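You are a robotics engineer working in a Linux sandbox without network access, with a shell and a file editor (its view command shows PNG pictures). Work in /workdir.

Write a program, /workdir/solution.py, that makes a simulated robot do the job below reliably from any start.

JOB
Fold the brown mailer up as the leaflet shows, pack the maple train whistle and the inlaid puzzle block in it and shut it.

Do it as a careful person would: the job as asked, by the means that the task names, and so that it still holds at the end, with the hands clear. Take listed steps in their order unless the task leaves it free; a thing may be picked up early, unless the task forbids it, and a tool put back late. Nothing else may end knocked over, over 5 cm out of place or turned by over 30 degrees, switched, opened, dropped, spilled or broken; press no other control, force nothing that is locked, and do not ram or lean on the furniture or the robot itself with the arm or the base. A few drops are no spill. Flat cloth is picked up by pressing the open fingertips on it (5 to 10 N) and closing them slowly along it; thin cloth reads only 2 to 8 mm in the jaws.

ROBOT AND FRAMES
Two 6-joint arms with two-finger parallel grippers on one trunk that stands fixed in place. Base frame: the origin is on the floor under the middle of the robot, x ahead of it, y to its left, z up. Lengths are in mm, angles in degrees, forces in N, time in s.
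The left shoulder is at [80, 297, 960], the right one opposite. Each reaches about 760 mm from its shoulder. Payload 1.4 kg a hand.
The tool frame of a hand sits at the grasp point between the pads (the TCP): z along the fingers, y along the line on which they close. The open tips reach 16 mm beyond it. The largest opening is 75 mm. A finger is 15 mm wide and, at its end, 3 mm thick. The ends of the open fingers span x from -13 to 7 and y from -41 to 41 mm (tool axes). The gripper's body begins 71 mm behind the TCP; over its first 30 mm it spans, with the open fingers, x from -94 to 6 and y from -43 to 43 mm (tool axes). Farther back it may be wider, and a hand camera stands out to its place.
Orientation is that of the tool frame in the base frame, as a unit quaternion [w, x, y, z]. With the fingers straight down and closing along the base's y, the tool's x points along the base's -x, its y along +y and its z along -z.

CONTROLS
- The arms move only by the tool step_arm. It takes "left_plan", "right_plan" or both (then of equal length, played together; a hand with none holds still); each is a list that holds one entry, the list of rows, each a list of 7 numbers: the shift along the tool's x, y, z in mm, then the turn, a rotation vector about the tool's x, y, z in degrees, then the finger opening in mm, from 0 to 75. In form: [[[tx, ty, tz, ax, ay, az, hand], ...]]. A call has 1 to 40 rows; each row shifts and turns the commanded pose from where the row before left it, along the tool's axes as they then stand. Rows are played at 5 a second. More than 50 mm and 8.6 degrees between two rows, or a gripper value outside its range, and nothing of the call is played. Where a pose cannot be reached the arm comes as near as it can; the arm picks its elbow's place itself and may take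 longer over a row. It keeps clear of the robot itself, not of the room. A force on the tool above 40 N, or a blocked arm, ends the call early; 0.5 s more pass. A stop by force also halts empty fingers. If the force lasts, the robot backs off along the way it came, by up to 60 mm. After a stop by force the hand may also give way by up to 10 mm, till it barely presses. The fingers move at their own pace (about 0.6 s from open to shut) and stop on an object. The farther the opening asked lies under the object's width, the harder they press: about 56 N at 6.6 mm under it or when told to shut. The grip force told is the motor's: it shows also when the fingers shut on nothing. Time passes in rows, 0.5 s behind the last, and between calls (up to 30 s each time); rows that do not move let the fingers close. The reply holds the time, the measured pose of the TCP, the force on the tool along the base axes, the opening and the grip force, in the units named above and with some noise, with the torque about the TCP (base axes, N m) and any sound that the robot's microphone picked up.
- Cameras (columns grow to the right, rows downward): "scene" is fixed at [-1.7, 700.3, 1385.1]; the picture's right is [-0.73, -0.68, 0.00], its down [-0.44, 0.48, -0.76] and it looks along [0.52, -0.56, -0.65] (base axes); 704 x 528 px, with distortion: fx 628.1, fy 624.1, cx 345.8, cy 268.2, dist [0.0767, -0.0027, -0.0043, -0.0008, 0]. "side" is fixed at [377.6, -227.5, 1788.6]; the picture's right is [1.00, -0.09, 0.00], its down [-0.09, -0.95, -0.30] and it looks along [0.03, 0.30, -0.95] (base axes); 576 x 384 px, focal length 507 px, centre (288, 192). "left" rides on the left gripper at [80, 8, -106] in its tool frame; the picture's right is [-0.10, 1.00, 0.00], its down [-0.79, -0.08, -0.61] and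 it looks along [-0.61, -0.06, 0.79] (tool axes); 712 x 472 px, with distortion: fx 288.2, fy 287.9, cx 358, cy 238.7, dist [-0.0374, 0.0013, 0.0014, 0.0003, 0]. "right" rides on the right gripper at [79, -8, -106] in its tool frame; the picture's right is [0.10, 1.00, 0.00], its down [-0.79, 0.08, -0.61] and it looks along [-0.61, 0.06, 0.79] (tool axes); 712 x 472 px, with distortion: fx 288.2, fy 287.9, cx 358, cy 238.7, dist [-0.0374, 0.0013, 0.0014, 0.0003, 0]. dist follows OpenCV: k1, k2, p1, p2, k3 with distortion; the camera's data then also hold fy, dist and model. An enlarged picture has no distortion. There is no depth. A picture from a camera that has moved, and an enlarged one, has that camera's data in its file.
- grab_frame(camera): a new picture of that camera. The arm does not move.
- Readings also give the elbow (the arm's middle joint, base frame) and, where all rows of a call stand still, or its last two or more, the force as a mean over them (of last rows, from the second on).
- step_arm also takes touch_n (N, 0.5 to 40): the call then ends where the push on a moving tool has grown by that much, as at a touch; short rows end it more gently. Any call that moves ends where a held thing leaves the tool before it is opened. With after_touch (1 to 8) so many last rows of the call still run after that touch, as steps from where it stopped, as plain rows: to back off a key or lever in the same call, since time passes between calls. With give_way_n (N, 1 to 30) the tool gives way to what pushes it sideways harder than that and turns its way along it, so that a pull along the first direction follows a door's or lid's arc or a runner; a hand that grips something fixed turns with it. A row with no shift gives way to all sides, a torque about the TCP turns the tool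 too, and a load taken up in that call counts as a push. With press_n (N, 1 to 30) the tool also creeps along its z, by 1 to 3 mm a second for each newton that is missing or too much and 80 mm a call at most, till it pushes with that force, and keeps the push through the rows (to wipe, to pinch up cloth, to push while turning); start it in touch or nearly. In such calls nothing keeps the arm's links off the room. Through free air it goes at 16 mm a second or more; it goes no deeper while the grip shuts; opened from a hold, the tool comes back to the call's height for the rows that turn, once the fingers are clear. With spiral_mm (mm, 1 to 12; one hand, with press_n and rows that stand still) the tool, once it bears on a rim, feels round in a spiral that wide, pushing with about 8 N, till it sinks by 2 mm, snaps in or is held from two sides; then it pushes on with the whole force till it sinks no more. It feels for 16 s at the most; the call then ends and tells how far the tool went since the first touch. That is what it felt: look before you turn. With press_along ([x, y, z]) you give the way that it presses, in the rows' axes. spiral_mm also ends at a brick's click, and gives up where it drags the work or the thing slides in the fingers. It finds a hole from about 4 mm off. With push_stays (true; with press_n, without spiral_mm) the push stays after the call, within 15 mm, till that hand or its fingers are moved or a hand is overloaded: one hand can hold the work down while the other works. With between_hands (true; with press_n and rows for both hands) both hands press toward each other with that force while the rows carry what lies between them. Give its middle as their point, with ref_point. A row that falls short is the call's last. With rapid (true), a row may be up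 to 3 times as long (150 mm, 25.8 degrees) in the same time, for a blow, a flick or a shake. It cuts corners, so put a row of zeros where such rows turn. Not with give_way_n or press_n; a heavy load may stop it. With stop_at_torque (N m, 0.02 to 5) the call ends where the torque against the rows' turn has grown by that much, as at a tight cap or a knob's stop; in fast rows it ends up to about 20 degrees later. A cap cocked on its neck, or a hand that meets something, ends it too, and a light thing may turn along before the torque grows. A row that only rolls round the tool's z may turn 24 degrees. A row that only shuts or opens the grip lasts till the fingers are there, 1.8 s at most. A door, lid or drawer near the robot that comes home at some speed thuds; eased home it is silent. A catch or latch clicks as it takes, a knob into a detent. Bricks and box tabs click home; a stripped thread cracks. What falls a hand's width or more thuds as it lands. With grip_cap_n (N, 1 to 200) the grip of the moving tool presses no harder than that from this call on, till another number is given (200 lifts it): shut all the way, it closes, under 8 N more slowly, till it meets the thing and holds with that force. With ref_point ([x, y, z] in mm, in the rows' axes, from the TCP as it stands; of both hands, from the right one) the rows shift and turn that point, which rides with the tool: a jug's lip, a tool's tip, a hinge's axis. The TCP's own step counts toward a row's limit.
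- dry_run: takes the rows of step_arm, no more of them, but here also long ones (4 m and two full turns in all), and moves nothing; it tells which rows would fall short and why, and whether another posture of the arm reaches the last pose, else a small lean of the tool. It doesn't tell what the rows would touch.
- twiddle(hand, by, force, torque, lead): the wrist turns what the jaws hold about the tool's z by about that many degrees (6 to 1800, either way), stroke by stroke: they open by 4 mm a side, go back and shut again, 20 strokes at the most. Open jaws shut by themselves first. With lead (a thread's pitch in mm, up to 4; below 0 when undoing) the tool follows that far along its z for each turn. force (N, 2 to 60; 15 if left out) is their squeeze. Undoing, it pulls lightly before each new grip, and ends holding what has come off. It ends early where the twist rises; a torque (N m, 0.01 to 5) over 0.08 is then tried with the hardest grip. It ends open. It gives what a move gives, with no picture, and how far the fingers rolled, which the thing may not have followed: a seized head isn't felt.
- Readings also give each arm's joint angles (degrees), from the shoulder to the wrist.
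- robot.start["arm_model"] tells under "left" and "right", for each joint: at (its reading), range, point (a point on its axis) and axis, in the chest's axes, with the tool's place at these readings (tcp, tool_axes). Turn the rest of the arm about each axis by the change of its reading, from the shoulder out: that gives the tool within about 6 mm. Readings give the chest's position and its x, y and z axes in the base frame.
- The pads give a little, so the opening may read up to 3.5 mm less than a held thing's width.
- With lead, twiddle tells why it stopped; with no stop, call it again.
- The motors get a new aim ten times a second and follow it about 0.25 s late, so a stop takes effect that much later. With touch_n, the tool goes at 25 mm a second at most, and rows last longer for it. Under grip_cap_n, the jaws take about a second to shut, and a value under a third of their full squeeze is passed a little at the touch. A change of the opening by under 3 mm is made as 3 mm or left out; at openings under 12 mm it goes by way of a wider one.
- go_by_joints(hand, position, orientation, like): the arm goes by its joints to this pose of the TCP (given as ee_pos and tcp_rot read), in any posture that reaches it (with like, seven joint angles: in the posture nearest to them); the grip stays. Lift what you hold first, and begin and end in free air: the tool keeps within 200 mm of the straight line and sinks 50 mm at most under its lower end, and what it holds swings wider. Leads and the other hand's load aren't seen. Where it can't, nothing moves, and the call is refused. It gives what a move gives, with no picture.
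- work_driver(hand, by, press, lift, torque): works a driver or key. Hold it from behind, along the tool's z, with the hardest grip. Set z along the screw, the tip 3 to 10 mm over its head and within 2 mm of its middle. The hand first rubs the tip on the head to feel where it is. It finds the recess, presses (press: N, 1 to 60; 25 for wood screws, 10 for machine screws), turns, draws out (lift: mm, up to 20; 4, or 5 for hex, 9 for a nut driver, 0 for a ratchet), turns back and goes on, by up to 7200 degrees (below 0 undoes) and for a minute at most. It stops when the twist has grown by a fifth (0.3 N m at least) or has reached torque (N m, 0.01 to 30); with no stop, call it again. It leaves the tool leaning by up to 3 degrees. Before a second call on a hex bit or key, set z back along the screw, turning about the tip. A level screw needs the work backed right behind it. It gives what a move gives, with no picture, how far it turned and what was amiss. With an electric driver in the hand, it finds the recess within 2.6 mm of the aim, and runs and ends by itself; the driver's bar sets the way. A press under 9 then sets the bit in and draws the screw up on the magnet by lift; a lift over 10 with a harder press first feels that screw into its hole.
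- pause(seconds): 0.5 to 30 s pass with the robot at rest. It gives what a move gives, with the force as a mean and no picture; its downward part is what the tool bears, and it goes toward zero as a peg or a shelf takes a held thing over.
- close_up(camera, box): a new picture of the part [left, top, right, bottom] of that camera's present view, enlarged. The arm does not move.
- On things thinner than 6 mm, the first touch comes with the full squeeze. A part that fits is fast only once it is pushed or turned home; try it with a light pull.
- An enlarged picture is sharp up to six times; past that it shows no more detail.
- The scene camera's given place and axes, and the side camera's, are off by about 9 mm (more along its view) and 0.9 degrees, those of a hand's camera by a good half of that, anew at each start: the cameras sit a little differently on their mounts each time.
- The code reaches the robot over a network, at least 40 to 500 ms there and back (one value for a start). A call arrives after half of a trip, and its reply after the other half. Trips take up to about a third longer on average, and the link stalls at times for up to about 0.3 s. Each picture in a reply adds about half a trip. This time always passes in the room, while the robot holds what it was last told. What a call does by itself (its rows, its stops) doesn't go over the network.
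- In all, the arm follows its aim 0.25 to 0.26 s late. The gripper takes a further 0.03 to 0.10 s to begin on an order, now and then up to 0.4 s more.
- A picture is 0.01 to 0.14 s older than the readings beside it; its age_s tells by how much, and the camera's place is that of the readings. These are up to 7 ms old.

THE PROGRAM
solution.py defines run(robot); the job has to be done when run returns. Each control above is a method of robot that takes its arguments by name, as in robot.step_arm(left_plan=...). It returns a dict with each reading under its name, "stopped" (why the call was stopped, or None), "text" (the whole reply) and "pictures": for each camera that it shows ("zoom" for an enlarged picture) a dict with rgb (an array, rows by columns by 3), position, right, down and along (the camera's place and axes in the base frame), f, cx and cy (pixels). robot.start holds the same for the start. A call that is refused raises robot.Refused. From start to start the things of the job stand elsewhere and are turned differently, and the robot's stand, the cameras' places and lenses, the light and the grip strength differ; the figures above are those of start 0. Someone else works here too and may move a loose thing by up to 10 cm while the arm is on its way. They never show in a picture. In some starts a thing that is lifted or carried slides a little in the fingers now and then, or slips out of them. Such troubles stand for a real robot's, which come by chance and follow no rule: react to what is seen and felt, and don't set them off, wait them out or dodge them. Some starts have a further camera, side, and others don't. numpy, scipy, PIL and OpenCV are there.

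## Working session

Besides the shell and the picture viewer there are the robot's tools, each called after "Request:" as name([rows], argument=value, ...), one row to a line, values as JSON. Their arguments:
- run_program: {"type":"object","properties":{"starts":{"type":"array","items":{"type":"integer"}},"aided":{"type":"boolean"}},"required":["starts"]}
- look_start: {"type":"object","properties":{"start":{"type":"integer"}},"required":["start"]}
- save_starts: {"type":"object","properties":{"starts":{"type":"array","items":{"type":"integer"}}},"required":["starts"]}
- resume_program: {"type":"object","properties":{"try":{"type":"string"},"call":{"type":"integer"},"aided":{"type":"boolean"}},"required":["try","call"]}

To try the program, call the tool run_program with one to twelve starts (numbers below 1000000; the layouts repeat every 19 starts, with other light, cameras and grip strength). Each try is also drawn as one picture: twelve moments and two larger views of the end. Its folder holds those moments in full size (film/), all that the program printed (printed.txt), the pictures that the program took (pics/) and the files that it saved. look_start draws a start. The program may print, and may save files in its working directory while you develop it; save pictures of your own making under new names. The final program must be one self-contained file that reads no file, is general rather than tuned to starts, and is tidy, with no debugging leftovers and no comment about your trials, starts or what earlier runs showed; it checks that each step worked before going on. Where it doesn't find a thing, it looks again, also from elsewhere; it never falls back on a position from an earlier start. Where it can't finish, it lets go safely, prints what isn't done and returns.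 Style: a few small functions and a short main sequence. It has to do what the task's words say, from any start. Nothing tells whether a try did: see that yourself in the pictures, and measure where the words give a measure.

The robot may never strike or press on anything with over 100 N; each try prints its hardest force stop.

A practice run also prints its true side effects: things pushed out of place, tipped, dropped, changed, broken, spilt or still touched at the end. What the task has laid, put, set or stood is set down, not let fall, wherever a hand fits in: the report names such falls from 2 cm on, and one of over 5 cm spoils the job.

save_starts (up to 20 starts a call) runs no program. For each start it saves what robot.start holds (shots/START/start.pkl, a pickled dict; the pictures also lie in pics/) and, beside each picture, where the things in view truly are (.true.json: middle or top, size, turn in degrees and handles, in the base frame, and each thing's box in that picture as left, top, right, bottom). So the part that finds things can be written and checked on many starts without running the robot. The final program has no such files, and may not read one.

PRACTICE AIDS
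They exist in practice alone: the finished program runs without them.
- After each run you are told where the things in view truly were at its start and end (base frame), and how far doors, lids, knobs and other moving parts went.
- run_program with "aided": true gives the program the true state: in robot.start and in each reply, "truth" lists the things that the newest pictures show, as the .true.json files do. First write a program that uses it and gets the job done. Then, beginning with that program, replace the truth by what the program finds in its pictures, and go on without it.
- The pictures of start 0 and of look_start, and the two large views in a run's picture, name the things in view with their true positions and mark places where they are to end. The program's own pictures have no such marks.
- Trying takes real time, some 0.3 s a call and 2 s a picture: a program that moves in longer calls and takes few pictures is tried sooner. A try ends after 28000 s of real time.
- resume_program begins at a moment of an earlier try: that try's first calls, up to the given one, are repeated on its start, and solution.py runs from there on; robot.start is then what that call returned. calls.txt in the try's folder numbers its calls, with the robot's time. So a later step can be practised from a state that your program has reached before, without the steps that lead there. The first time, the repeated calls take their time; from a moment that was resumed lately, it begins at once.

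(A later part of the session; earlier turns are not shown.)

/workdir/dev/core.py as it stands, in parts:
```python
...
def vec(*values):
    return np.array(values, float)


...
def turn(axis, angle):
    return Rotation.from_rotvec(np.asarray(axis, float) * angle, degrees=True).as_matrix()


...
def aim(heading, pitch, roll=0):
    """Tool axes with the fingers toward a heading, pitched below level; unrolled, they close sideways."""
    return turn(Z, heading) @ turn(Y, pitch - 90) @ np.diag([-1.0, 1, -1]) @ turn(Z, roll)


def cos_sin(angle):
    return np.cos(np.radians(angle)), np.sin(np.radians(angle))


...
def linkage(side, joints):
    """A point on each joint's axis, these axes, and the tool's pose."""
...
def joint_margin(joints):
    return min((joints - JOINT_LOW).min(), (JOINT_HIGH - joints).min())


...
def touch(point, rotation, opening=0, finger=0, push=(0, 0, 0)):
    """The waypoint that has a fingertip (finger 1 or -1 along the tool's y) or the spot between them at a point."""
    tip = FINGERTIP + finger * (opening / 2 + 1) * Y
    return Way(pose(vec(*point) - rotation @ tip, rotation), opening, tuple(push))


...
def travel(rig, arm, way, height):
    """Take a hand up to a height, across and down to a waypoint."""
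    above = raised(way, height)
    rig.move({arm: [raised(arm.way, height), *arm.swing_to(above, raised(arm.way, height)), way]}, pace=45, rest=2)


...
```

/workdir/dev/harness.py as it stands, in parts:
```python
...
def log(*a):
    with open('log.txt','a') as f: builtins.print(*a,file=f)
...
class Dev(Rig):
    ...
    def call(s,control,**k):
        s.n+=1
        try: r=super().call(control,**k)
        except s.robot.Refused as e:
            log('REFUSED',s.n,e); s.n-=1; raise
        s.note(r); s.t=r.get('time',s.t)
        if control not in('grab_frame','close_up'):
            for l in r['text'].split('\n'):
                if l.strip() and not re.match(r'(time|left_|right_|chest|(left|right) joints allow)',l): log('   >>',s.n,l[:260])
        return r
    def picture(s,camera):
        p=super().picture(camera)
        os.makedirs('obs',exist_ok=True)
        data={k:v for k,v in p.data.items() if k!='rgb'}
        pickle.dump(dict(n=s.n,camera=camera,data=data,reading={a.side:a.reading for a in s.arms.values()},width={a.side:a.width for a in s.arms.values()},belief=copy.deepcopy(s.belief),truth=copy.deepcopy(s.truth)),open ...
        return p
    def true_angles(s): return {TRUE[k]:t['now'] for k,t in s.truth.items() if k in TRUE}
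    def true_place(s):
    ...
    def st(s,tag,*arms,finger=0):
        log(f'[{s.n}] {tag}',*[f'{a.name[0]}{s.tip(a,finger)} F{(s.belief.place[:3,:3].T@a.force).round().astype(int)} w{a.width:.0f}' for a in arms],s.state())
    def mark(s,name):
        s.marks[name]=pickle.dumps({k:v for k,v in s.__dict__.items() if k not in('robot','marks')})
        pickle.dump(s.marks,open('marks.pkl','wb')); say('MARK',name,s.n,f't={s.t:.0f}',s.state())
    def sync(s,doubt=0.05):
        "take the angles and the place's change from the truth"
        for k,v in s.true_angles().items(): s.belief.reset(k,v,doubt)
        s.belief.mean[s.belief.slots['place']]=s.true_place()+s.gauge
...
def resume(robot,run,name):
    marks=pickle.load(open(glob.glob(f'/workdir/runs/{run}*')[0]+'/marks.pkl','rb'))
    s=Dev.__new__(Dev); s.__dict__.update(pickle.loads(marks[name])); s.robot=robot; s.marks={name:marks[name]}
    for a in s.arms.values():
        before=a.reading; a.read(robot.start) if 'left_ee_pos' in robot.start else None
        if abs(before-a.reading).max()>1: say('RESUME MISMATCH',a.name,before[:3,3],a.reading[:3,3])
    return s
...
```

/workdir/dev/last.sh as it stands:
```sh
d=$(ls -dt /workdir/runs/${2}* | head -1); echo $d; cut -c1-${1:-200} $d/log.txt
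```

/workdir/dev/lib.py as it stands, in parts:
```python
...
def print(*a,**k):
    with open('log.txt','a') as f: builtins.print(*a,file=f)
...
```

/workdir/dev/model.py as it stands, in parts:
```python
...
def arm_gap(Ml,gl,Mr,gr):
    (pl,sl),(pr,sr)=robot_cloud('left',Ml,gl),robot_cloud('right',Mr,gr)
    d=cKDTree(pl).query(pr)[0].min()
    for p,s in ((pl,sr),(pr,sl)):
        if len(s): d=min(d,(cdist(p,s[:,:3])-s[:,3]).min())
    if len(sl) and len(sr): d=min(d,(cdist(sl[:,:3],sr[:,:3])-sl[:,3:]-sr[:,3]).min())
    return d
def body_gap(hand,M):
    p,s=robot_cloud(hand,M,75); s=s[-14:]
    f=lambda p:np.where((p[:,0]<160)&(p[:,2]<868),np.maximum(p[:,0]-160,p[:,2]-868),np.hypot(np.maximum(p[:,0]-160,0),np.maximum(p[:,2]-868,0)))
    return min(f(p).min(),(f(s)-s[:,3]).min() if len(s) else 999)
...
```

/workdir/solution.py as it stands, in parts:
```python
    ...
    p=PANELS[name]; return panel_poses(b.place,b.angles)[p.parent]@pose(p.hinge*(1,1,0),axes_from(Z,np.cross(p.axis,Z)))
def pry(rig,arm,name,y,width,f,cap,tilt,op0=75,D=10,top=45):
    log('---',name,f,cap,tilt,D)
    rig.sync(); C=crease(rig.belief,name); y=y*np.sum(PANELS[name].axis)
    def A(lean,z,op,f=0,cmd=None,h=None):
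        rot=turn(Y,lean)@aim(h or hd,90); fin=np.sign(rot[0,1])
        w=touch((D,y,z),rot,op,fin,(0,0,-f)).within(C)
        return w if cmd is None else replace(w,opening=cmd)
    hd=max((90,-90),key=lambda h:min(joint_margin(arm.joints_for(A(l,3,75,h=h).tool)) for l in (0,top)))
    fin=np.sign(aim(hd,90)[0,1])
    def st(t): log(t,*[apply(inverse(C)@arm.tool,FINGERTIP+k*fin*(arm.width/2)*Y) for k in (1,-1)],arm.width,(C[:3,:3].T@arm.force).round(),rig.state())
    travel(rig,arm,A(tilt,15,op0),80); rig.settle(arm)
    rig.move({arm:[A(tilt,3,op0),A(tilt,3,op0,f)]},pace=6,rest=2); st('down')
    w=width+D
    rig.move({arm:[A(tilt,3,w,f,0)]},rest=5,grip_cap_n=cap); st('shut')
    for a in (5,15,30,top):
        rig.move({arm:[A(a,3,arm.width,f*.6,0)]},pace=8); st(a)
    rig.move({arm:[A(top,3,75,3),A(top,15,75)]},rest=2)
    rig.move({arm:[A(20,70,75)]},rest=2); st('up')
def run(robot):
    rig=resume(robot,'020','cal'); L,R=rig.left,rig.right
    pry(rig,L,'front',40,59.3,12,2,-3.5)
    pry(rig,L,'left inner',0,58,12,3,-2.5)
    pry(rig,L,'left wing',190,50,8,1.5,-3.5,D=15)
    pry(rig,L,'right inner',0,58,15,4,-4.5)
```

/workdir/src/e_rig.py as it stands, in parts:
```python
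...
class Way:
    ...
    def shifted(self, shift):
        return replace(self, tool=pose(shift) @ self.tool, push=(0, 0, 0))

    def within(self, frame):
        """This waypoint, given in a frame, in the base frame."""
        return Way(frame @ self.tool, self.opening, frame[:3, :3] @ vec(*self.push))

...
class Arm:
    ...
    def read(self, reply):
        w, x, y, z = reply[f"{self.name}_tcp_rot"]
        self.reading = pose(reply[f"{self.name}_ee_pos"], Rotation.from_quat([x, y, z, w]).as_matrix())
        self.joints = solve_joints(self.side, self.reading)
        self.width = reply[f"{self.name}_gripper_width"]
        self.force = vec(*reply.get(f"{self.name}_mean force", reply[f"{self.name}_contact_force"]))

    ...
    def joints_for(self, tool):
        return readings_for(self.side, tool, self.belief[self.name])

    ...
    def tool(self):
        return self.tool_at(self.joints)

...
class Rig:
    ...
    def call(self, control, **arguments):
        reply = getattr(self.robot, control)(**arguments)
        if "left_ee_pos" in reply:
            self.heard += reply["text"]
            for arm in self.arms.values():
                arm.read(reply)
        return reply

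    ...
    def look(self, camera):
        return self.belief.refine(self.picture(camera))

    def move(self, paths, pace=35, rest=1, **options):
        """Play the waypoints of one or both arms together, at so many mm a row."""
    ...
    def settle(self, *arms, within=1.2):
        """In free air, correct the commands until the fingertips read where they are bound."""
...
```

```bash
cd /workdir; ls runs/0{07,08,09,10,11,13,14,15}*; for r in 009_start11 015_start15; do echo == $r; cat runs/$r/solution.py | cut -c1-230; cut -c1-150 runs/$r/printed.txt | head -40; done
```

```text
runs/007_start11:
calls.txt
film
film.png
pics
printed.txt
solution.py
state.pkl

runs/008_start11:
calls.txt
film
film.png
pics
printed.txt
solution.py
state.pkl

runs/009_start11:
calls.txt
film
film.png
pics
printed.txt
solution.py
state.pkl

runs/010_start11:
calls.txt
film
film.png
pics
printed.txt
solution.py
state.pkl

runs/011_start11:
calls.txt
film
film.png
pics
printed.txt
solution.py
state.pkl

runs/013_start16:
calls.txt
film
film.png
pics
printed.txt
ps.pkl
solution.py
state.pkl

runs/014_start15:
pics

runs/015_start15:
calls.txt
film
film.png
pics
printed.txt
solution.py
state.pkl
== 009_start11
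import sys; sys.path.insert(0,'/workdir/dev')
from lib import *
def run(robot):
    b=Bot(robot,('008_start11',21)); 
    b.move(left=shifted(b.cmd['left'],[0,30,60]))
    for pitch in (70,55,40,25):
        B=boxframe(b); Ro=ori(-90,pitch,-90); off=lower(Ro,40)
        P=lambda y,z: B@tip([0,y,z],Ro,off)
        def st(tag): print(b.n,tag,tf(inv(B)@b.meas('left'),off),b.force('left'),b.angles())
        b.move(left=[(P(240,50),40),P(232,10)],hold=1)
        b.move(left=P(232,-6),hold=2); st(f'{pitch} down')
        b.move(left=P(205,-6),hold=2,step=5); st('in')
        b.pic('left',[170,100,550,350])
        b.move(left=P(195,-4),hold=2,step=5); st('in')
        for z in (4,10,20):
            b.move(left=P(195,z),hold=2,step=3); st(z)
        b.pic('left',[170,100,550,350])
        b.move(left=[P(250,25)],hold=2); st('out')
24 70 down [  3.5 231.9  -1. ] [-0.7  0.5  3.3]  | [356.0, 51.0, 741.0] -96.0 t0
25 in [  4.6 225.2  -1. ] [2.9 5.3 4.8]  | [356.0, 51.0, 741.0] -96.0 t0
27 in [  5.5 219.3  -0.6] [2.4 6.4 4.7]  | [356.0, 51.0, 741.0] -96.0 t0
28 4 [  4.7 219.    0.1] [ 3.2  5.9 -0.9]  | [356.0, 51.0, 741.0] -96.0 t0
29 10 [  4.5 219.2   4.4] [ 3.   5.8 -1.8] LO=2 | [356.0, 51.0, 741.0] -96.0 t0
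30 20 [  4.4 218.3  13.4] [ 1.9  5.4 -1.3] LO=3 LT=3 LI=3 | [356.0, 51.0, 741.0] -96.0 t0
32 out [ -0.6 251.9  27.3] [-2.5 -0.3  0.6] LT=1 LI=1 | [356.0, 51.0, 741.0] -96.0 t0
34 55 down [  2.3 235.8  -1.1] [-0.2  1.2  3.2] LT=1 LI=1 | [356.0, 51.0, 741.0] -96.0 t0
35 in [  7.  220.4  -1. ] [2.1 5.9 4.7] LT=1 LI=1 | [356.0, 51.0, 741.0] -96.0 t0
37 in [  7.3 219.6  -1.1] [2.4 8.5 6.3] LT=1 LI=1 | [356.0, 52.0, 741.0] -96.0 t0
38 4 [  6.8 219.4  -0.3] [3.4 7.2 1.6] LT=1 LI=1 | [357.0, 52.0, 741.0] -96.0 t0
39 10 [  6.8 219.3   1.1] [ 3.5  6.4 -1.9] LT=1 LI=1 | [357.0, 52.0, 741.0] -96.0 t0
40 20 [  6.7 218.5  10.5] [ 3.   6.8 -1.5] LO=3 LT=3 LI=2 | [357.0, 52.0, 741.0] -96.0 t0
42 out [ -2.3 253.6  23.8] [-2.6 -0.9  1.1] LT=1 LI=1 | [357.0, 52.0, 741.0] -96.0 t0
44 40 down [ -1.9 235.3  -1.5] [-2.5  0.8  3.7] LT=1 LI=1 | [357.0, 52.0, 741.0] -96.0 t0
45 in [  3.8 217.8  -1.2] [2.5 6.2 3.7] LO=1 LT=1 LI=1 | [357.0, 52.0, 741.0] -96.0 t0
47 in [  4.  214.5  -0.9] [2.4 9.  3.8] LO=2 LT=1 LI=1 | [357.0, 52.0, 741.0] -96.0 t0
48 4 [  4.2 214.4  -0.2] [2.8 7.8 0.6] LO=2 LT=1 LI=1 | [357.0, 52.0, 741.0] -96.0 t0
49 10 [  4.1 214.4   0.2] [ 2.4  6.6 -1.6] LO=2 LT=1 LI=1 | [357.0, 52.0, 741.0] -96.0 t0
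50 20 [  3.8 213.7   9.8] [ 2.5  5.8 -1.2] LO=4 LT=4 LI=3 | [357.0, 52.0, 741.0] -96.0 t0
52 out [ -0.1 251.1  26.3] [-1.7 -1.1  0.7] LT=1 LI=1 | [357.0, 52.0, 741.0] -96.0 t0
54 25 down [ -1.7 234.1  -1.3] [-3.2 -0.5  2.2] LT=1 LI=1 | [357.0, 52.0, 741.0] -96.0 t0
55 in [  1.4 219.1  -1.6] [2.5 8.5 3.1] LT=1 LI=1 | [357.0, 52.0, 741.0] -96.0 t0
57 in [  1.7 217.9  -1.2] [ 2.5 12.3  3.5] LT=1 LI=1 | [357.0, 52.0, 741.0] -96.0 t0
58 4 [  2.  218.1  -0.8] [ 2.5 11.5  1.1] LT=1 LI=1 | [357.0, 52.0, 741.0] -96.0 t0
59 10 [  2.2 218.   -0.4] [ 2.8 10.7 -0.9] LT=1 LI=1 | [357.0, 51.0, 741.0] -96.0 t0
60 20 [  2.2 218.    5.2] [ 2.4  8.6 -1.5] LO=1 LT=2 LI=2 | [357.0, 51.0, 741.0] -96.0 t0
62 out [  0.9 251.9  26.6] [-2.6 -1.4  1.4] LO=1 LT=1 LI=1 | [357.0, 51.0, 741.0] -96.0 t0
== 015_start15
import sys; sys.path.insert(0,'/workdir/dev')
from lib import *
def run(robot):
    b=Bot(robot); init_cams(b); B=boxframe(b)
    Rh=ori(55,38,-90); Mh=B@tip([-25,-55,5],Rh)
    Rs=ori(-85,30,-90); lo=lower(Rs,75); S=lambda y,z,x=95:B@tip([x,y,z],Rs,lo)
    b.move(right=(shifted(Mh,[0,-40,130]),0),left=(S(175,120),75))
    b.move(right=shifted(Mh,[0,0,25]),left=S(165,25),hold=2); b.show('hover')
    servo(b,right=shifted(Mh,[0,0,25]),left=S(165,25)); b.show('servo')
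    b.move(right=press('right',Mh,[0,0,-14]),left=press('left',S(165,1),[0,0,-3],lo),step=8,hold=2); b.show('down'); print(b.angles())
    for y in (145,130,110,90,70):
        b.move(left=press('left',S(y,1),[0,0,-2],lo),step=5,hold=1); b.show(f'y{y}',['left']); print(b.angles())
        if y in(130,70): b.pic('left')
    zoom(b,'side',tf(B,[60,60,20]),200)
    for a in (10,25,40):
        c=cs(a); b.move(left=S(65,2+42*c[1],59+42*c[0]),step=5,hold=1); b.show(f'a{a}',['left']); print(b.angles())
    b.pic('left');zoom(b,'side',tf(B,[60,60,20]),200)
    b.move(left=S(190,50),step=10,hold=1); print(b.angles()); zoom(b,'scene',tf(B,[60,60,20]),200)
[2] hover l: p[506.9 199.2 812.3] e[2.8 3.  6. ] r[ 0.7 -0.7  0. ] F[-0.2  0.5  1.4] w75.0 r: p[385.8 -37.5 781.4] e[-2.9 -1.1  1.5] r[0.1 0.1 0.2] F[
[4] servo l: p[503.5 196.  806. ] e[2.2 2.8 5.6] r[ 0.6 -0.7  0.2] F[-0.3  0.4  0.3] w75.0 r: p[390.  -36.1 779.3] e[-0.5  0.6  2.5] r[0.3 0.  0.2] F[
[5] down l: p[502.1 197.7 782.8] e[ 1.5 -1.3 13.6] r[-1.1 -0.5 -0. ] F[-0.4  0.5  3.9] w74.8 r: p[380.4 -43.5 749. ] e[54.6 43.8 68.7] r[ 10.9 -16.3  
 | [418.0, 30.0, 741.0] -86.0 t0
[6] y145 l: p[506.5 189.9 782.3] e[ 3.4 11.8  8.9] r[-0.7  0.3  1.6] F[1.9 3.5 1.9] w75.0
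 | [418.0, 31.0, 741.0] -86.0 t0
[7] y130 l: p[510.4 170.5 781.9] e[6.3 7.3 8.6] r[-0.3 -1.   0.9] F[2.7 3.2 2.9] w75.0
 | [425.0, 27.0, 741.0] -90.0 t0
[9] y110 l: p[519.4 161.8 781.1] e[14.  18.5  7.9] r[ 0.  -2.7  1.8] F[3.5 6.7 3.4] w75.0
 | [430.0, 24.0, 741.0] -93.0 t0
[10] y90 l: p[524.9 149.5 780.4] e[18.2 26.1  7.4] r[ 1.1 -3.   3.2] F[ 1.9 10.2  3.4] w75.0
 | [435.0, 19.0, 741.0] -97.0 t0
[11] y70 l: p[537.8 134.7 779.3] e[29.9 31.1  6.6] r[ 2.5 -6.3  3.9] F[3.3 8.3 3. ] w75.0
Lb=1 | [440.0, 13.0, 741.0] -102.0 t0
[14] a10 l: p[516.5  94.4 789.6] e[ 0.1 -2.4 -1. ] r[ 1.  -1.5 -0.5] F[-1.3  0.8 -0.4] w75.0
Lb=1 | [442.0, 11.0, 741.0] -103.0 t0
[15] a25 l: p[510.6  95.5 791.4] e[-2.5 -1.1 -9.7] r[0.8 0.2 0. ] F[ 2.9  0.3 -2.5] w75.0
Lb=1 | [442.0, 11.0, 741.0] -103.0 t0
[16] a40 l: p[505.5  95.7 801.8] e[-1.7 -0.5 -8.5] r[0.7 0.3 0.1] F[ 2.9  0.2 -1.5] w75.0
Lb=1 | [442.0, 11.0, 741.0] -103.0 t0
Lb=1 | [442.0, 11.0, 741.0] -103.0 t0
```

```bash
cd /workdir; python3 - <<'EOF'
s=open('solution.py').read()
a=s.index("    w=width+D"); b=s.index("    rig.move({arm:[A(top,3,75,3)")
s=s[:a]+'''    w=width+D
    rig.move({arm:[A(tilt,3,w,f,0)]*2+[A(l,3,w,f,0) for l in np.linspace(tilt,end,10)]},rest=1,grip_cap_n=cap); st('shut')
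    w=arm.width
    rig.move({arm:[A(a,3,w-a/15,f,0) for a in (4,8,12,top)]},pace=12); st(top)
'''+s[b:]
s=s.replace("top=45):","top=45,end=-.5):")
s=s[:s.index("    pry(rig,L,'front'")]+'''    pry(rig,L,'front',40,59.3,12,3,-3.5)
    pry(rig,L,'left inner',0,58,14,5,-3.5,end=-1.5)
    pry(rig,L,'right inner',0,58,12,4,-3.5,D=6,end=0)
'''
open('solution.py','w').write(s)
EOF
sed -i "s/(time|left_|right_|chest|/(time|stops so far|left_|right_|chest|/" dev/harness.py
```

```text
(no output)
```

Request:
resume_program(try="020_start9", call=27, aided=true)

```text
start 9: the program ran to its end; ended at 128 s after 27 calls; force stops 0; side effects: none; picture: runs/023_start9/film.png
truly, at the start (base frame, mm): brown mailer middle [409.0, 166.0, 741.0], turned -82.0 degrees; maple train whistle middle [441.0, -247.0, 752.0], turned -82.0 degrees; brown mailer inside top [413.0, 167.0, 743.0], turned -82.0 degrees; inlaid puzzle block middle [528.0, -239.0, 752.0], turned -89.0 degrees; brown mailer front wall middle [322.0, 154.0, 741.0], turned to 0.0 degrees (shut 90.0, open 0.0); brown mailer right front ear middle [340.0, 34.0, 741.0], turned to -0.0 degrees (shut 90.0, open 0.0); brown mailer left front ear middle [305.0, 274.0, 741.0], turned to -0.0 degrees (shut 90.0, open 0.0); brown mailer right outer wall middle [427.0, 40.0, 741.0], turned to -0.0 degrees (shut 90.0, open 0.0); brown mailer right wall top middle [432.0, 7.0, 741.0], turned to 0.0 degrees (shut 90.0, open 0.0); brown mailer left outer wall middle [390.0, 293.0, 741.0], turned to -0.0 degrees (shut 90.0, open 0.0); brown mailer back wall middle [497.0, 179.0, 741.0], turned to -0.0 degrees (shut 90.0, open 0.0); brown mailer right inner wall middle [437.0, -25.0, 741.0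], turned to 0.0 degrees (shut 90.0, open 0.0); brown mailer left wall top middle [386.0, 326.0, 741.0], turned to 0.0 degrees (shut 90.0, open 0.0); brown mailer right back ear middle [513.0, 59.0, 741.0], turned to 0.0 degrees (shut 90.0, open 0.0); brown mailer left inner wall middle [381.0, 357.0, 741.0], turned to 0.0 degrees (shut 90.0, open 0.0); brown mailer left back ear middle [478.0, 299.0, 741.0], turned to 0.0 degrees (shut 90.0, open 0.0)
truly, at the end (base frame, mm): brown mailer middle [420.0, 169.0, 742.0], turned -81.0 degrees; maple train whistle middle [441.0, -247.0, 752.0], turned -82.0 degrees; brown mailer inside top [424.0, 170.0, 743.0], turned -81.0 degrees; inlaid puzzle block middle [528.0, -239.0, 752.0], turned -89.0 degrees; brown mailer right wall top middle [445.0, 10.0, 742.0], turned to 1.0 degrees (shut 90.0, open 0.0); brown mailer right inner wall middle [449.0, -22.0, 742.0], turned to -0.5 degrees (shut 90.0, open 0.0); brown mailer right outer wall middle [440.0, 43.0, 742.0], turned to -0.0 degrees (shut 90.0, open 0.0); brown mailer right front ear middle [352.0, 36.0, 742.0], turned to 0.0 degrees (shut 90.0, open 0.0); brown mailer right back ear middle [525.0, 62.0, 742.0], turned to 0.0 degrees (shut 90.0, open 0.0); brown mailer front wall middle [333.0, 156.0, 742.0], turned to 0.1 degrees (shut 90.0, open 0.0); brown mailer back wall middle [508.0, 182.0, 742.0], turned to 0.0 degrees (shut 90.0, open 0.0); brown mailer right lid wing middle [611.0, 88.0, 742.0], turned to 0.0 degrees (shut 90.0, open 0.0); order tray middle [486.0, -243.0, 746.0], turned -85.0 degrees; brown mailer lid middle [594.0, 195.0, 742.0], turned to 0.0 degrees (shut 90.0, open 0.0); brown mailer left front ear middle [316.0, 276.0, 742.0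], turned to 0.0 degrees (shut 90.0, open 0.0); brown mailer left outer wall middle [401.0, 296.0, 742.0], turned to 0.1 degrees (shut 90.0, open 0.0)
truly, parts that move: brown mailer front wall turns from 90 (shut) to 0 (open) degrees: 0 at the start, 0 to 2.1 on the way, 0.1 at the end; brown mailer right front ear turns from 90 (shut) to 0 (open) degrees: -0 at the start, -0 to -0 on the way, 0 at the end; brown mailer left front ear turns from 90 (shut) to 0 (open) degrees: -0 at the start, -0 to -0 on the way, 0 at the end; brown mailer right outer wall turns from 90 (shut) to 0 (open) degrees: -0 at the start, -0.1 to -0 on the way, -0 at the end; brown mailer right wall top turns from 90 (shut) to 0 (open) degrees: 0 at the start, -0.4 to 1.1 on the way, 1 at the end; brown mailer left outer wall turns from 90 (shut) to 0 (open) degrees: -0 at the start, -0.1 to 0.1 on the way, 0.1 at the end; brown mailer back wall turns from 90 (shut) to 0 (open) degrees: -0 at the start, -0.1 to -0 on the way, 0 at the end; brown mailer right inner wall turns from 90 (shut) to 0 (open) degrees: 0 at the start, -0.5 to 0.4 on the way, -0.5 at the end
```

```bash
cd /workdir; sh dev/last.sh
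```

```text
/workdir/runs/023_start9
--- front 12 3 -3.5 10
down [ 8.2 40.7  5.2] [-66.4  40.8   1.3] 74.7 [ 1.  1. 16.]  | [409. 166.   8.] z741 t0
shut [ 1.5 41.7  3.4] [-61.   41.9   3.2] 62.5 [-4.  1. 14.] F=2 | [408. 166.   8.] z741 t0
45 [ 1.2 42.1  6.2] [-20.2  42.1  26.9] 29.7 [-4.  0.  8.]  | [407. 166.   8.] z741 t0
up [ 9.9 38.3 73.4] [-60.6  38.4  98.9] 75.0 [ 3. -0. -1.]  | [408. 166.   8.] z742 t0
--- left inner 14 5 -3.5 10
down [7.5 0.  3.8] [-67.1   0.4   0.1] 74.7 [ 2. -1. 17.]  | [408. 166.   8.] z742 t0
shut [2.  0.1 3.2] [-58.    0.3   1.3] 60.0 [-3.  0. 11.] LI=1 | [408. 167.   8.] z742 t0
45 [ 3.4 -0.   4. ] [-34.   -0.1  42.1] 53.4 [-3. -1. 13.] LT=3 LI=46 | [408. 165.   9.] z742 t0
up [ 9.   1.1 69.5] [-61.5   0.9  95.1] 75.0 [ 1.  3. -0.] LT=-1 LI=18 | [408. 164.   9.] z742 t0
--- right inner 12 4 -3.5 6
down [17.1 22.   5.2] [-57.5  21.1  -0.5] 74.8 [ 2.  0. 26.] LT=-1 LI=18 | [418. 146.  11.] z742 t0
shut [-11.   19.3   2.6] [-47.1  19.1   2.6] 36.1 [-4.  2. 18.] LT=-1 LI=18 | [418. 147.  11.] z742 t0
45 [-6.3 21.3  1.9] [-6.3 21.3  1.9] 0.0 [-4.  1. 14.] LT=-1 LI=18 RT=1 | [418. 147.  11.] z742 t0
up [33.6 20.3 37.4] [-39.4  18.2  53.8] 74.8 [3. 3. 1.] LT=-1 LI=18 RT=1 | [420. 169.   9.] z742 t0
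```

```bash
cd /workdir; python3 - <<'EOF'
s=open('solution.py').read()
s=s[:s.index("    pry(rig,L,'front'")]+'''    for f,cap in ((14,5),(14,7),(16,10),(18,14)):
        pry(rig,L,'front',40,59.3,f,cap,-3.5,end=-1.5)
        if rig.true_angles()['front']>10: break
    else: return
    rig.sync(); P=rig.belief.place
    H=lambda z,f=0:touch((35,-50,z),aim(70,55),40,push=(0,0,-f)).within(P)
    S=lambda x,z,push=(0,0,0):touch((x,35,z),aim(-90,65)@turn(X,0),0,push=push).within(P)
    arc=lambda a,r:(-59-r*cos_sin(a)[0],1.5+r*cos_sin(a)[1])
    travel(rig,L,S(-135,8),80); travel(rig,R,H(18),100); rig.settle(L,R); rig.st('hover',L,R)
    rig.move({R:[H(4),H(4,12)]},pace=8,rest=2); rig.st('down',L,R)
    rig.move({L:[S(-108,5)]},pace=10); rig.st('low',L)
    for a in (30,50,70,90,110,130,150,160):
        rig.move({L:[S(*arc(a,45))]},pace=6); rig.st(a,L)
    rig.mark('over')
    for t in (30,30,60,120,None):
        rig.move({L:[S(*arc(a,45)) for a in (130,100,70,40)]},rest=2,pace=10); rig.st('out',L)
        if t is None: break
        rig.move({L:[S(*arc(a,45)) for a in (70,100,130,160)]},rest=2,pace=10); rig.st('in',L)
        for i in range(t//30): rig.call('pause',seconds=30)
        rig.st(f'held {t}',L)
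    for i in range(3): rig.call('pause',seconds=20); rig.st('free',L)
'''
open('solution.py','w').write(s)
EOF
```

```text
(no output)
```

Request:
resume_program(try="020_start9", call=27, aided=true)

```text
start 9: the program ran to its end; ended at 474 s after 53 calls; force stops 0; side effects: toy mailer is still touched; picture: runs/024_start9/film.png
truly, at the start (base frame, mm): brown mailer middle [409.0, 166.0, 741.0], turned -82.0 degrees; maple train whistle middle [441.0, -247.0, 752.0], turned -82.0 degrees; brown mailer inside top [413.0, 167.0, 743.0], turned -82.0 degrees; inlaid puzzle block middle [528.0, -239.0, 752.0], turned -89.0 degrees; brown mailer front wall middle [322.0, 154.0, 741.0], turned to 0.0 degrees (shut 90.0, open 0.0); brown mailer right front ear middle [340.0, 34.0, 741.0], turned to -0.0 degrees (shut 90.0, open 0.0); brown mailer left front ear middle [305.0, 274.0, 741.0], turned to -0.0 degrees (shut 90.0, open 0.0); brown mailer right outer wall middle [427.0, 40.0, 741.0], turned to -0.0 degrees (shut 90.0, open 0.0); brown mailer right wall top middle [432.0, 7.0, 741.0], turned to 0.0 degrees (shut 90.0, open 0.0); brown mailer left outer wall middle [390.0, 293.0, 741.0], turned to -0.0 degrees (shut 90.0, open 0.0); brown mailer back wall middle [497.0, 179.0, 741.0], turned to -0.0 degrees (shut 90.0, open 0.0); brown mailer right inner wall middle [437.0, -25.0, 741.0], turned to 0.0 degrees (shut 90.0, open 0.0); brown mailer left wall top middle [386.0, 326.0, 741.0], turned to 0.0 degrees (shut 90.0, open 0.0); brown mailer right back ear middle [513.0, 59.0, 741.0], turned to 0.0 degrees (shut 90.0, open 0.0); brown mailer left inner wall middle [381.0, 357.0, 741.0], turned to 0.0 degrees (shut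 90.0, open 0.0); brown mailer left back ear middle [478.0, 299.0, 741.0], turned to 0.0 degrees (shut 90.0, open 0.0)
truly, at the end (base frame, mm): brown mailer middle [420.0, 169.0, 741.0], turned -84.0 degrees; maple train whistle middle [441.0, -247.0, 752.0], turned -82.0 degrees; brown mailer inside top [424.0, 169.0, 743.0], turned -84.0 degrees; inlaid puzzle block middle [528.0, -239.0, 752.0], turned -89.0 degrees; brown mailer front wall middle [335.0, 160.0, 753.0], turned to 23.2 degrees (shut 90.0, open 0.0); brown mailer back wall middle [508.0, 178.0, 741.0], turned to 0.0 degrees (shut 90.0, open 0.0); brown mailer right outer wall middle [434.0, 42.0, 742.0], turned to 0.1 degrees (shut 90.0, open 0.0); brown mailer right back ear middle [520.0, 58.0, 742.0], turned to 0.1 degrees (shut 90.0, open 0.0); brown mailer left front ear middle [323.0, 280.0, 753.0], turned to -0.0 degrees (shut 90.0, open 0.0); brown mailer right wall top middle [437.0, 9.0, 742.0], turned to -0.1 degrees (shut 90.0, open 0.0); brown mailer right front ear middle [349.0, 40.0, 753.0], turned to -0.0 degrees (shut 90.0, open 0.0); brown mailer right inner wall middle [441.0, -23.0, 742.0], turned to -0.0 degrees (shut 90.0, open 0.0); brown mailer left outer wall middle [407.0, 296.0, 742.0], turned to 0.0 degrees (shut 90.0, open 0.0); brown mailer lid middle [595.0, 187.0, 742.0], turned to -0.0 degrees (shut 90.0, open 0.0); brown mailer right lid wing middle [607.0, 79.0, 741.0], turned to 0.0 degrees (shut 90.0, open 0.0); brown mailer left wall top middle [403.0, 329.0, 742.0], turned to -0.0 degrees (shut 90.0, open 0.0)
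truly, parts that move: brown mailer front wall turns from 90 (shut) to 0 (open) degrees: 0 at the start, 0 to 53.7 on the way, 23.2 at the end; brown mailer right front ear turns from 90 (shut) to 0 (open) degrees: -0 at the start, -0 to -0 on the way, -0 at the end; brown mailer left front ear turns from 90 (shut) to 0 (open) degrees: -0 at the start, -0 to -0 on the way, -0 at the end; brown mailer right outer wall turns from 90 (shut) to 0 (open) degrees: -0 at the start, -0 to 0.3 on the way, 0.1 at the end; brown mailer right wall top turns from 90 (shut) to 0 (open) degrees: 0 at the start, -0.1 to 0 on the way, -0.1 at the end; brown mailer left outer wall turns from 90 (shut) to 0 (open) degrees: -0 at the start, -0 to 0.4 on the way, 0 at the end; brown mailer back wall turns from 90 (shut) to 0 (open) degrees: -0 at the start, -0 to 0.2 on the way, 0 at the end; brown mailer right inner wall turns from 90 (shut) to 0 (open) degrees: 0 at the start, 0 to 0 on the way, -0 at the end
MARK over 60 t=136 F=24 | [415. 170.   5.] z742 t0
```

```bash
cd /workdir; sh dev/last.sh
```

```text
/workdir/runs/024_start9
--- front 14 5 -3.5 10
down [ 9.2 40.   5.8] [-65.4  40.2   1.1] 74.7 [ 1.  2. 18.]  | [409. 166.   8.] z741 t0
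shut [-1.6 40.9  3.1] [-60.8  41.4   2.6] 59.2 [-4.  1. 16.] F=2 | [409. 166.   8.] z742 t0
45 [ 1.1 41.   4.9] [-21.3  41.1  26.9] 31.3 [-1. -0.  9.] F=6 | [409. 167.   8.] z742 t0
up [11.  38.2 74.7] [-59.7  38.5  99.8] 75.0 [ 2.  0. -0.] F=6 | [409. 167.   8.] z742 t0
--- front 14 7 -3.5 10
down [ 7.5 40.9  4.6] [-67.1  41.    0.8] 74.7 [ 1.  2. 22.] F=6 | [409. 167.   8.] z742 t0
shut [ 0.6 41.9  3.3] [-60.3  42.    2.6] 60.9 [-4.  1. 20.] F=8 | [409. 166.   8.] z742 t0
45 [ 1.5 42.2  5.2] [-36.   42.2  44.2] 54.1 [-5.  1. 13.] F=54 | [411. 167.   8.] z741 t0
up [10.5 39.1 70. ] [-60.   39.3  95.6] 75.0 [ 2. -0. -0.] F=23 | [411. 167.   8.] z742 t0
[50] hover l[-138.2   37.     7.2] F[ 0  0 -2] w0 r[ 35.1 -49.6  17.3] F[0 0 2] w40 F=23 | [411. 167.   8.] z742 t0
[51] down l[-138.1   36.9    7.2] F[-1  0 -1] w0 r[ 32.9 -51.7   4. ] F[-3 -1 13] w40 F=23 | [411. 167.   8.] z741 t0
[52] low l[-121.6   34.7    6.8] F[-3  0  1] w0 F=19 | [411. 167.   8.] z741 t0
[53] 30 l[-113.    36.    24.8] F[-2  0 -2] w0 F=33 | [411. 167.   8.] z742 t0
[54] 50 l[-106.2   38.6   37. ] F[-2 -1 -2] w0 F=38 | [413. 168.   7.] z742 t0
[55] 70 l[-99.7  42.   42.2] F[-5  0  1] w0 F=39 | [415. 170.   5.] z742 t0
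[56] 90 l[-59.9  32.6  51.2] F[-3  0  1] w0 F=24 | [415. 170.   5.] z741 t0
[57] 110 l[-43.7  34.3  49. ] F[-2  1  0] w0 F=24 | [415. 170.   5.] z741 t0
[58] 130 l[-29.3  33.6  43. ] F[-3  0  1] w0 F=24 | [415. 170.   5.] z741 t0
[59] 150 l[-22.4  32.9  33.8] F[-5  0  2] w0 F=24 | [415. 170.   5.] z741 t0
[60] 160 l[-20.9  29.7  32.4] F[-7  4  8] w0 F=24 | [415. 170.   5.] z742 t0
MARK over 60 t=136 F=24 | [415. 170.   5.] z742 t0
[61] out l[-90.4  34.7  36.4] F[ 2  0 -1] w0 F=24 | [416. 170.   5.] z742 t0
[62] in l[-22.6  34.9  26.9] F[-7  3  5] w0 F=24 | [416. 170.   5.] z742 t0
[63] held 30 l[-21.3  34.2  27. ] F[-6  2  4] w0 F=24 | [416. 170.   6.] z742 t0
[64] out l[-90.   34.8  36.7] F[ 2  0 -1] w0 F=24 | [416. 170.   6.] z742 t0
[65] in l[-20.9  36.6  26.3] F[-6  3  4] w0 F=24 | [417. 170.   6.] z742 t0
[66] held 30 l[-20.3  35.6  26.2] F[-5  2  4] w0 F=23 | [417. 169.   6.] z742 t0
[67] out l[-90.1  35.   36.2] F[ 2  0 -1] w0 F=23 | [417. 169.   6.] z742 t0
[68] in l[-20.2  35.8  26. ] F[-7  3  4] w0 F=23 | [417. 169.   6.] z741 t0
[70] held 60 l[-18.6  35.1  25.8] F[-5  2  4] w0 F=23 | [419. 169.   6.] z741 t0
[71] out l[-90.8  35.   36.4] F[ 2  0 -1] w0 F=23 | [419. 169.   6.] z741 t0
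[72] in l[-18.3  36.9  25.4] F[-5  2  3] w0 F=23 | [419. 169.   6.] z741 t0
[76] held 120 l[-17.1  35.2  25.2] F[-4  1  3] w0 F=23 | [420. 169.   6.] z741 t0
[77] out l[-89.2  34.7  36.7] F[ 2  0 -1] w0 F=23 | [420. 169.   6.] z741 t0
[78] free l[-90.4  34.7  36.4] F[ 2  0 -1] w0 F=23 | [420. 169.   6.] z741 t0
[79] free l[-90.7  34.7  36.4] F[ 1  0 -1] w0 F=23 | [420. 169.   6.] z741 t0
[80] free l[-90.8  34.7  36.5] F[1 0 0] w0 F=23 | [420. 169.   6.] z741 t0
```

```bash
cd /workdir; python3 - <<'EOF'
s=open('dev/harness.py').read()
s=s.replace("    def true_angles(s)",'''    def move(s,paths,*a,**k):
        worst=(99,); cur={arm:arm.way for arm in s.arms.values()}; low=(99,)
        for leg in range(max(map(len,paths.values()))):
            nxt={arm:(paths[arm][min(leg,len(paths[arm])-1)] if arm in paths else cur[arm]) for arm in cur}
            for arm in paths:
                q=arm.joints_for(nxt[arm].tool); low=min(low,(round(joint_margin(q)),leg,arm.name,q.round().tolist()))
            if np.linalg.norm(nxt[s.left].tool[:3,3]-nxt[s.right].tool[:3,3])<330 and (leg%2==0 or leg==max(map(len,paths.values()))-1):
                worst=min(worst,(round(model.arm_gap(nxt[s.left].tool,nxt[s.left].opening,nxt[s.right].tool,nxt[s.right].opening)),leg))
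            cur=nxt
        if worst[0]<8: log('!! hands gap',s.n+1,worst)
        if low[0]<0: log('!! reach',s.n+1,low)
        return super().move(paths,*a,**k)
    def true_angles(s)''')
open('dev/harness.py','w').write(s)
s=open('solution.py').read()
s=s[:s.index("    for f,cap in")]+'''    for f,cap in ((14,8),(14,8),(16,10)):
        pry(rig,L,'front',40,59.3,f,cap,-3.5,end=-1.5)
        if rig.true_angles()['front']>15: break
    else: return
    rig.mark('pried')
    rig.sync(); P=rig.belief.place
    H=lambda z,f=0:touch((50,-45,z),aim(90,50),75,push=(0,0,-f)).within(P)
    rot=turn(Y,-30)@aim(-90,52); sg=70
    def S(a,back=0):
        c,s=cos_sin(a); p=vec(-59,35,1.5)+59*vec(-c,0,s)-(4+back)*vec(s,0,c); c,s=cos_sin(max(a,sg))
        return touch(p-14*vec(-c,0,s),rot).within(P)
    travel(rig,L,S(23).shifted(P[:3,0]*-15),80); travel(rig,R,H(18),100); rig.settle(L,R); rig.st('hover',L,R)
    rig.move({R:[H(4),H(4,18)]},pace=8,rest=2); rig.st('down',L,R)
    for a in (23,40,60,80,100,120,135,150,160):
        rig.move({L:[S(a)]},pace=6); rig.st(a,L)
    rig.mark('over')
    if rig.true_angles()['front']<100: return
    for t in (30,30,60,120,None):
        rig.move({L:[S(a) for a in (130,100,70,50)]},rest=2,pace=10); rig.st('out',L)
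        if t is None: break
        rig.move({L:[S(a) for a in (70,100,130,160)]},rest=2,pace=10); rig.st('in',L)
        for i in range(t//30): rig.call('pause',seconds=30)
        rig.st(f'held {t}',L)
    for i in range(3): rig.call('pause',seconds=20); rig.st('free',L)
'''
open('solution.py','w').write(s)
EOF
```

```text
(no output)
```

Request:
resume_program(try="020_start9", call=27, aided=true)

```text
start 9: the program ran to its end; ended at 141 s after 36 calls; force stops 0; side effects: toy mailer is still touched; picture: runs/025_start9/film.png
truly, at the start (base frame, mm): brown mailer middle [409.0, 166.0, 741.0], turned -82.0 degrees; maple train whistle middle [441.0, -247.0, 752.0], turned -82.0 degrees; brown mailer inside top [413.0, 167.0, 743.0], turned -82.0 degrees; inlaid puzzle block middle [528.0, -239.0, 752.0], turned -89.0 degrees; brown mailer front wall middle [322.0, 154.0, 741.0], turned to 0.0 degrees (shut 90.0, open 0.0); brown mailer right front ear middle [340.0, 34.0, 741.0], turned to -0.0 degrees (shut 90.0, open 0.0); brown mailer left front ear middle [305.0, 274.0, 741.0], turned to -0.0 degrees (shut 90.0, open 0.0); brown mailer right outer wall middle [427.0, 40.0, 741.0], turned to -0.0 degrees (shut 90.0, open 0.0); brown mailer right wall top middle [432.0, 7.0, 741.0], turned to 0.0 degrees (shut 90.0, open 0.0); brown mailer left outer wall middle [390.0, 293.0, 741.0], turned to -0.0 degrees (shut 90.0, open 0.0); brown mailer back wall middle [497.0, 179.0, 741.0], turned to -0.0 degrees (shut 90.0, open 0.0); brown mailer right inner wall middle [437.0, -25.0, 741.0], turned to 0.0 degrees (shut 90.0, open 0.0); brown mailer left wall top middle [386.0, 326.0, 741.0], turned to 0.0 degrees (shut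 90.0, open 0.0); brown mailer right back ear middle [513.0, 59.0, 741.0], turned to 0.0 degrees (shut 90.0, open 0.0); brown mailer left inner wall middle [381.0, 357.0, 741.0], turned to 0.0 degrees (shut 90.0, open 0.0); brown mailer left back ear middle [478.0, 299.0, 741.0], turned to 0.0 degrees (shut 90.0, open 0.0)
truly, at the end (base frame, mm): brown mailer middle [412.0, 166.0, 741.0], turned -82.0 degrees; maple train whistle middle [441.0, -247.0, 752.0], turned -82.0 degrees; brown mailer inside top [416.0, 167.0, 743.0], turned -82.0 degrees; inlaid puzzle block middle [528.0, -239.0, 752.0], turned -89.0 degrees; brown mailer front wall middle [326.0, 155.0, 752.0], turned to 20.1 degrees (shut 90.0, open 0.0); brown mailer right outer wall middle [429.0, 39.0, 742.0], turned to 0.0 degrees (shut 90.0, open 0.0); brown mailer back wall middle [500.0, 178.0, 741.0], turned to 0.0 degrees (shut 90.0, open 0.0); brown mailer right back ear middle [515.0, 58.0, 742.0], turned to 0.1 degrees (shut 90.0, open 0.0); brown mailer left outer wall middle [395.0, 293.0, 742.0], turned to 0.1 degrees (shut 90.0, open 0.0); brown mailer left front ear middle [311.0, 275.0, 751.0], turned to 0.0 degrees (shut 90.0, open 0.0); brown mailer right wall top middle [434.0, 7.0, 742.0], turned to -0.0 degrees (shut 90.0, open 0.0); brown mailer left wall top middle [391.0, 326.0, 742.0], turned to -0.0 degrees (shut 90.0, open 0.0); brown mailer right front ear middle [344.0, 35.0, 751.0], turned to -0.0 degrees (shut 90.0, open 0.0); brown mailer right inner wall middle [438.0, -25.0, 742.0], turned to -0.0 degrees (shut 90.0, open 0.0); brown mailer left back ear middle [482.0, 298.0, 742.0], turned to 0.0 degrees (shut 90.0, open 0.0); brown mailer right lid wing middle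 [602.0, 82.0, 742.0], turned to 0.0 degrees (shut 90.0, open 0.0)
truly, parts that move: brown mailer front wall turns from 90 (shut) to 0 (open) degrees: 0 at the start, 0 to 53.2 on the way, 20.1 at the end; brown mailer right front ear turns from 90 (shut) to 0 (open) degrees: -0 at the start, -0 to -0 on the way, -0 at the end; brown mailer left front ear turns from 90 (shut) to 0 (open) degrees: -0 at the start, -0 to -0 on the way, 0 at the end; brown mailer right outer wall turns from 90 (shut) to 0 (open) degrees: -0 at the start, -0 to -0 on the way, 0 at the end; brown mailer right wall top turns from 90 (shut) to 0 (open) degrees: 0 at the start, 0 to 0 on the way, -0 at the end; brown mailer left outer wall turns from 90 (shut) to 0 (open) degrees: -0 at the start, -0 to 0.2 on the way, 0.1 at the end; brown mailer back wall turns from 90 (shut) to 0 (open) degrees: -0 at the start, -0.1 to -0 on the way, 0 at the end; brown mailer right inner wall turns from 90 (shut) to 0 (open) degrees: 0 at the start, 0 to 0 on the way, -0 at the end
MARK pried 46 t=104 F=22 | [413. 167.   8.] z742 t0
MARK over 63 t=141 F=20 | [412. 166.   8.] z741 t0
```

```bash
cd /workdir; sh dev/last.sh
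```

```text
/workdir/runs/025_start9
--- front 14 8 -3.5 10
down [ 9.7 40.2  6. ] [-64.8  40.3   1.1] 74.7 [ 1.  1. 19.]  | [409. 166.   8.] z741 t0
shut [ 0.7 41.3  3.2] [-61.5  41.4   2.5] 62.2 [-4.  1. 16.] F=2 | [408. 166.   8.] z741 t0
45 [ 2.4 41.4  5. ] [-24.3  41.5  31.2] 37.4 [-4. -1.  9.] F=10 | [410. 167.   8.] z742 t0
up [10.7 38.3 73.9] [-59.9  38.7  99.1] 75.0 [ 2.  0. -1.] F=10 | [411. 167.   8.] z742 t0
--- front 14 8 -3.5 10
down [10.2 39.8  5.6] [-64.3  39.9   0.9] 74.7 [ 1.  2. 19.] F=10 | [411. 167.   8.] z742 t0
shut [ 1.2 41.2  3.4] [-61.5  41.4   2.6] 62.7 [-3.  2. 16.] F=12 | [409. 166.   8.] z741 t0
45 [ 2.8 41.3  4.2] [-35.8  41.6  43.9] 55.4 [-4.  1. 11.] F=53 | [413. 167.   8.] z741 t0
up [13.  39.1 73.1] [-57.7  39.5  98.2] 75.0 [ 2. -0. -0.] F=22 | [413. 167.   8.] z742 t0
MARK pried 46 t=104 F=22 | [413. 167.   8.] z742 t0
!! reach 47 (-6, 13, 'left', [24.0, 27.0, 180.0, -72.0, 72.0, -58.0])
!! reach 49 (-8, 8, 'right', [39.0, 86.0, 14.0, 61.0, 57.0, -55.0])
[53] hover l[-88.1  11.   20. ] F[-1  0 -2] w0 r[ 43.6 -45.8   3.1] F[-1 -1  8] w75 F=20 | [413. 167.   8.] z741 t0
!! reach 54 (-8, 0, 'right', [39.0, 87.0, 14.0, 59.0, 57.0, -55.0])
   >> 54 stopped in row 14 (right hand): the arm was blocked (hand on something outside); the commanded pose is now the measured one
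[54] down l[-88.3  10.7  20. ] F[0 0 0] w0 r[ 47.8 -43.8  11.5] F[ 0 -1  1] w75 F=20 | [412. 166.   8.] z742 t0
!! reach 55 (-3, 0, 'left', [21.0, 24.0, 177.0, -66.0, 70.0, -61.0])
[55] 23 l[-87.   23.4  18.9] F[-1 -1 -1] w0 F=20 | [412. 166.   8.] z741 t0
!! reach 56 (-1, 0, 'left', [20.0, 13.0, 175.0, -52.0, 69.0, -62.0])
[56] 40 l[-92.2  30.5  30.7] F[ 0  0 -3] w0 F=20 | [412. 166.   8.] z741 t0
[57] 60 l[-84.9  35.1  41.2] F[-1  0 -2] w0 F=20 | [412. 166.   8.] z741 t0
[58] 80 l[-68.3  36.3  49.2] F[ 0 -1 -2] w0 F=20 | [412. 166.   8.] z741 t0
[59] 100 l[-54.3  36.8  48.1] F[-2  0  1] w0 F=20 | [412. 166.   8.] z741 t0
[60] 120 l[-39.   36.4  46. ] F[-2  1  1] w0 F=20 | [412. 166.   8.] z741 t0
[61] 135 l[-29.7  36.5  37.5] F[-1  0  1] w0 F=20 | [412. 166.   8.] z741 t0
[62] 150 l[-22.2  36.6  28.7] F[-1  0  1] w0 F=20 | [412. 166.   8.] z741 t0
[63] 160 l[-18.   37.6  22.6] F[-1  1  1] w0 F=20 | [412. 166.   8.] z741 t0
MARK over 63 t=141 F=20 | [412. 166.   8.] z741 t0
```

```bash
cd /workdir; python3 - <<'EOF'
s=open('dev/harness.py').read()
s=s.replace("        s.n+=1\n        try:","""        s.n+=1
        if s.robot is None:
            for a in s.arms.values(): a.joints=a.goal; a.reading=linkage(a.side,a.goal)[2]; a.width=a.opening
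            return {'stopped':None,'text':''}
        try:""")
s=s.replace("    def picture(s,camera):\n","    def look(s,camera):\n        if s.robot is not None: return super().look(camera)\n    def picture(s,camera):\n        if s.robot is None: return\n")
s=s.replace("    for a in s.arms.values():\n        before","    for a in s.arms.values() if robot else ():\n        before")
s=s.replace("        if worst[0]<8:","""        for arm in paths:
            g=min(model.body_gap(arm.name,w.tool) for w in paths[arm][::2]+paths[arm][-1:])
            if g<5: log('!! platform',s.n+1,arm.name,round(g))
        if worst[0]<8:""")
open('dev/harness.py','w').write(s)
open('dev/dry.py','w').write('''import sys,os; os.makedirs('/tmp/dry',exist_ok=True); os.chdir('/tmp/dry'); open('log.txt','w'); sys.path.insert(0,'/workdir')
import solution
try: solution.run(None)
finally: print(''.join(l[:200].rstrip()+'\\n' for l in open('log.txt') if l.startswith('!!') or '-a' in sys.argv))
''')
EOF
cat > solution.py <<'EOF'
import sys; sys.path.insert(0,'/workdir/dev')
from harness import *
def run(robot):
    rig=resume(robot,'025','pried'); L,R=rig.left,rig.right
    rig.sync(); P=rig.belief.place
    H=lambda z,f=0:touch((48,20,z),aim(-90,70),75,push=(0,0,-f)).within(P)
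    rot=turn(Y,-30)@aim(90,50); sg=70
    def S(a,back=0):
        c,s=cos_sin(a); p=vec(-59,-70,1.5)+59*vec(-c,0,s)-(4+back)*vec(s,0,c); c,s=cos_sin(max(a,sg))
        return touch(p-14*vec(-c,0,s),rot).within(P)
    travel(rig,L,H(18),80); travel(rig,R,S(23).shifted(P[:3,0]*-15),80); rig.settle(L,R); rig.st('hover',L,R)
    rig.move({L:[H(4),H(4,18)]},pace=8,rest=2); rig.st('down',L,R)
    for a in (23,40,60,80,100,120,135,150,160):
        rig.move({R:[S(a)]},pace=6); rig.st(a,R)
    rig.mark('over')
    if rig.true_angles()['front']<100: return
    for t in (30,30,60,120,None):
        rig.move({R:[S(a) for a in (130,100,70,50)]},rest=2,pace=10); rig.st('out',R)
        if t is None: break
        rig.move({R:[S(a) for a in (70,100,130,160)]},rest=2,pace=10); rig.st('in',R)
        for i in range(t//30): rig.call('pause',seconds=30)
        rig.st(f'held {t}',R)
    for i in range(3): rig.call('pause',seconds=20); rig.st('free',R)
EOF
python3 dev/dry.py
```

```text
MARK over 59 t=104 F=22 | [413. 167.   8.] z742 t0
```

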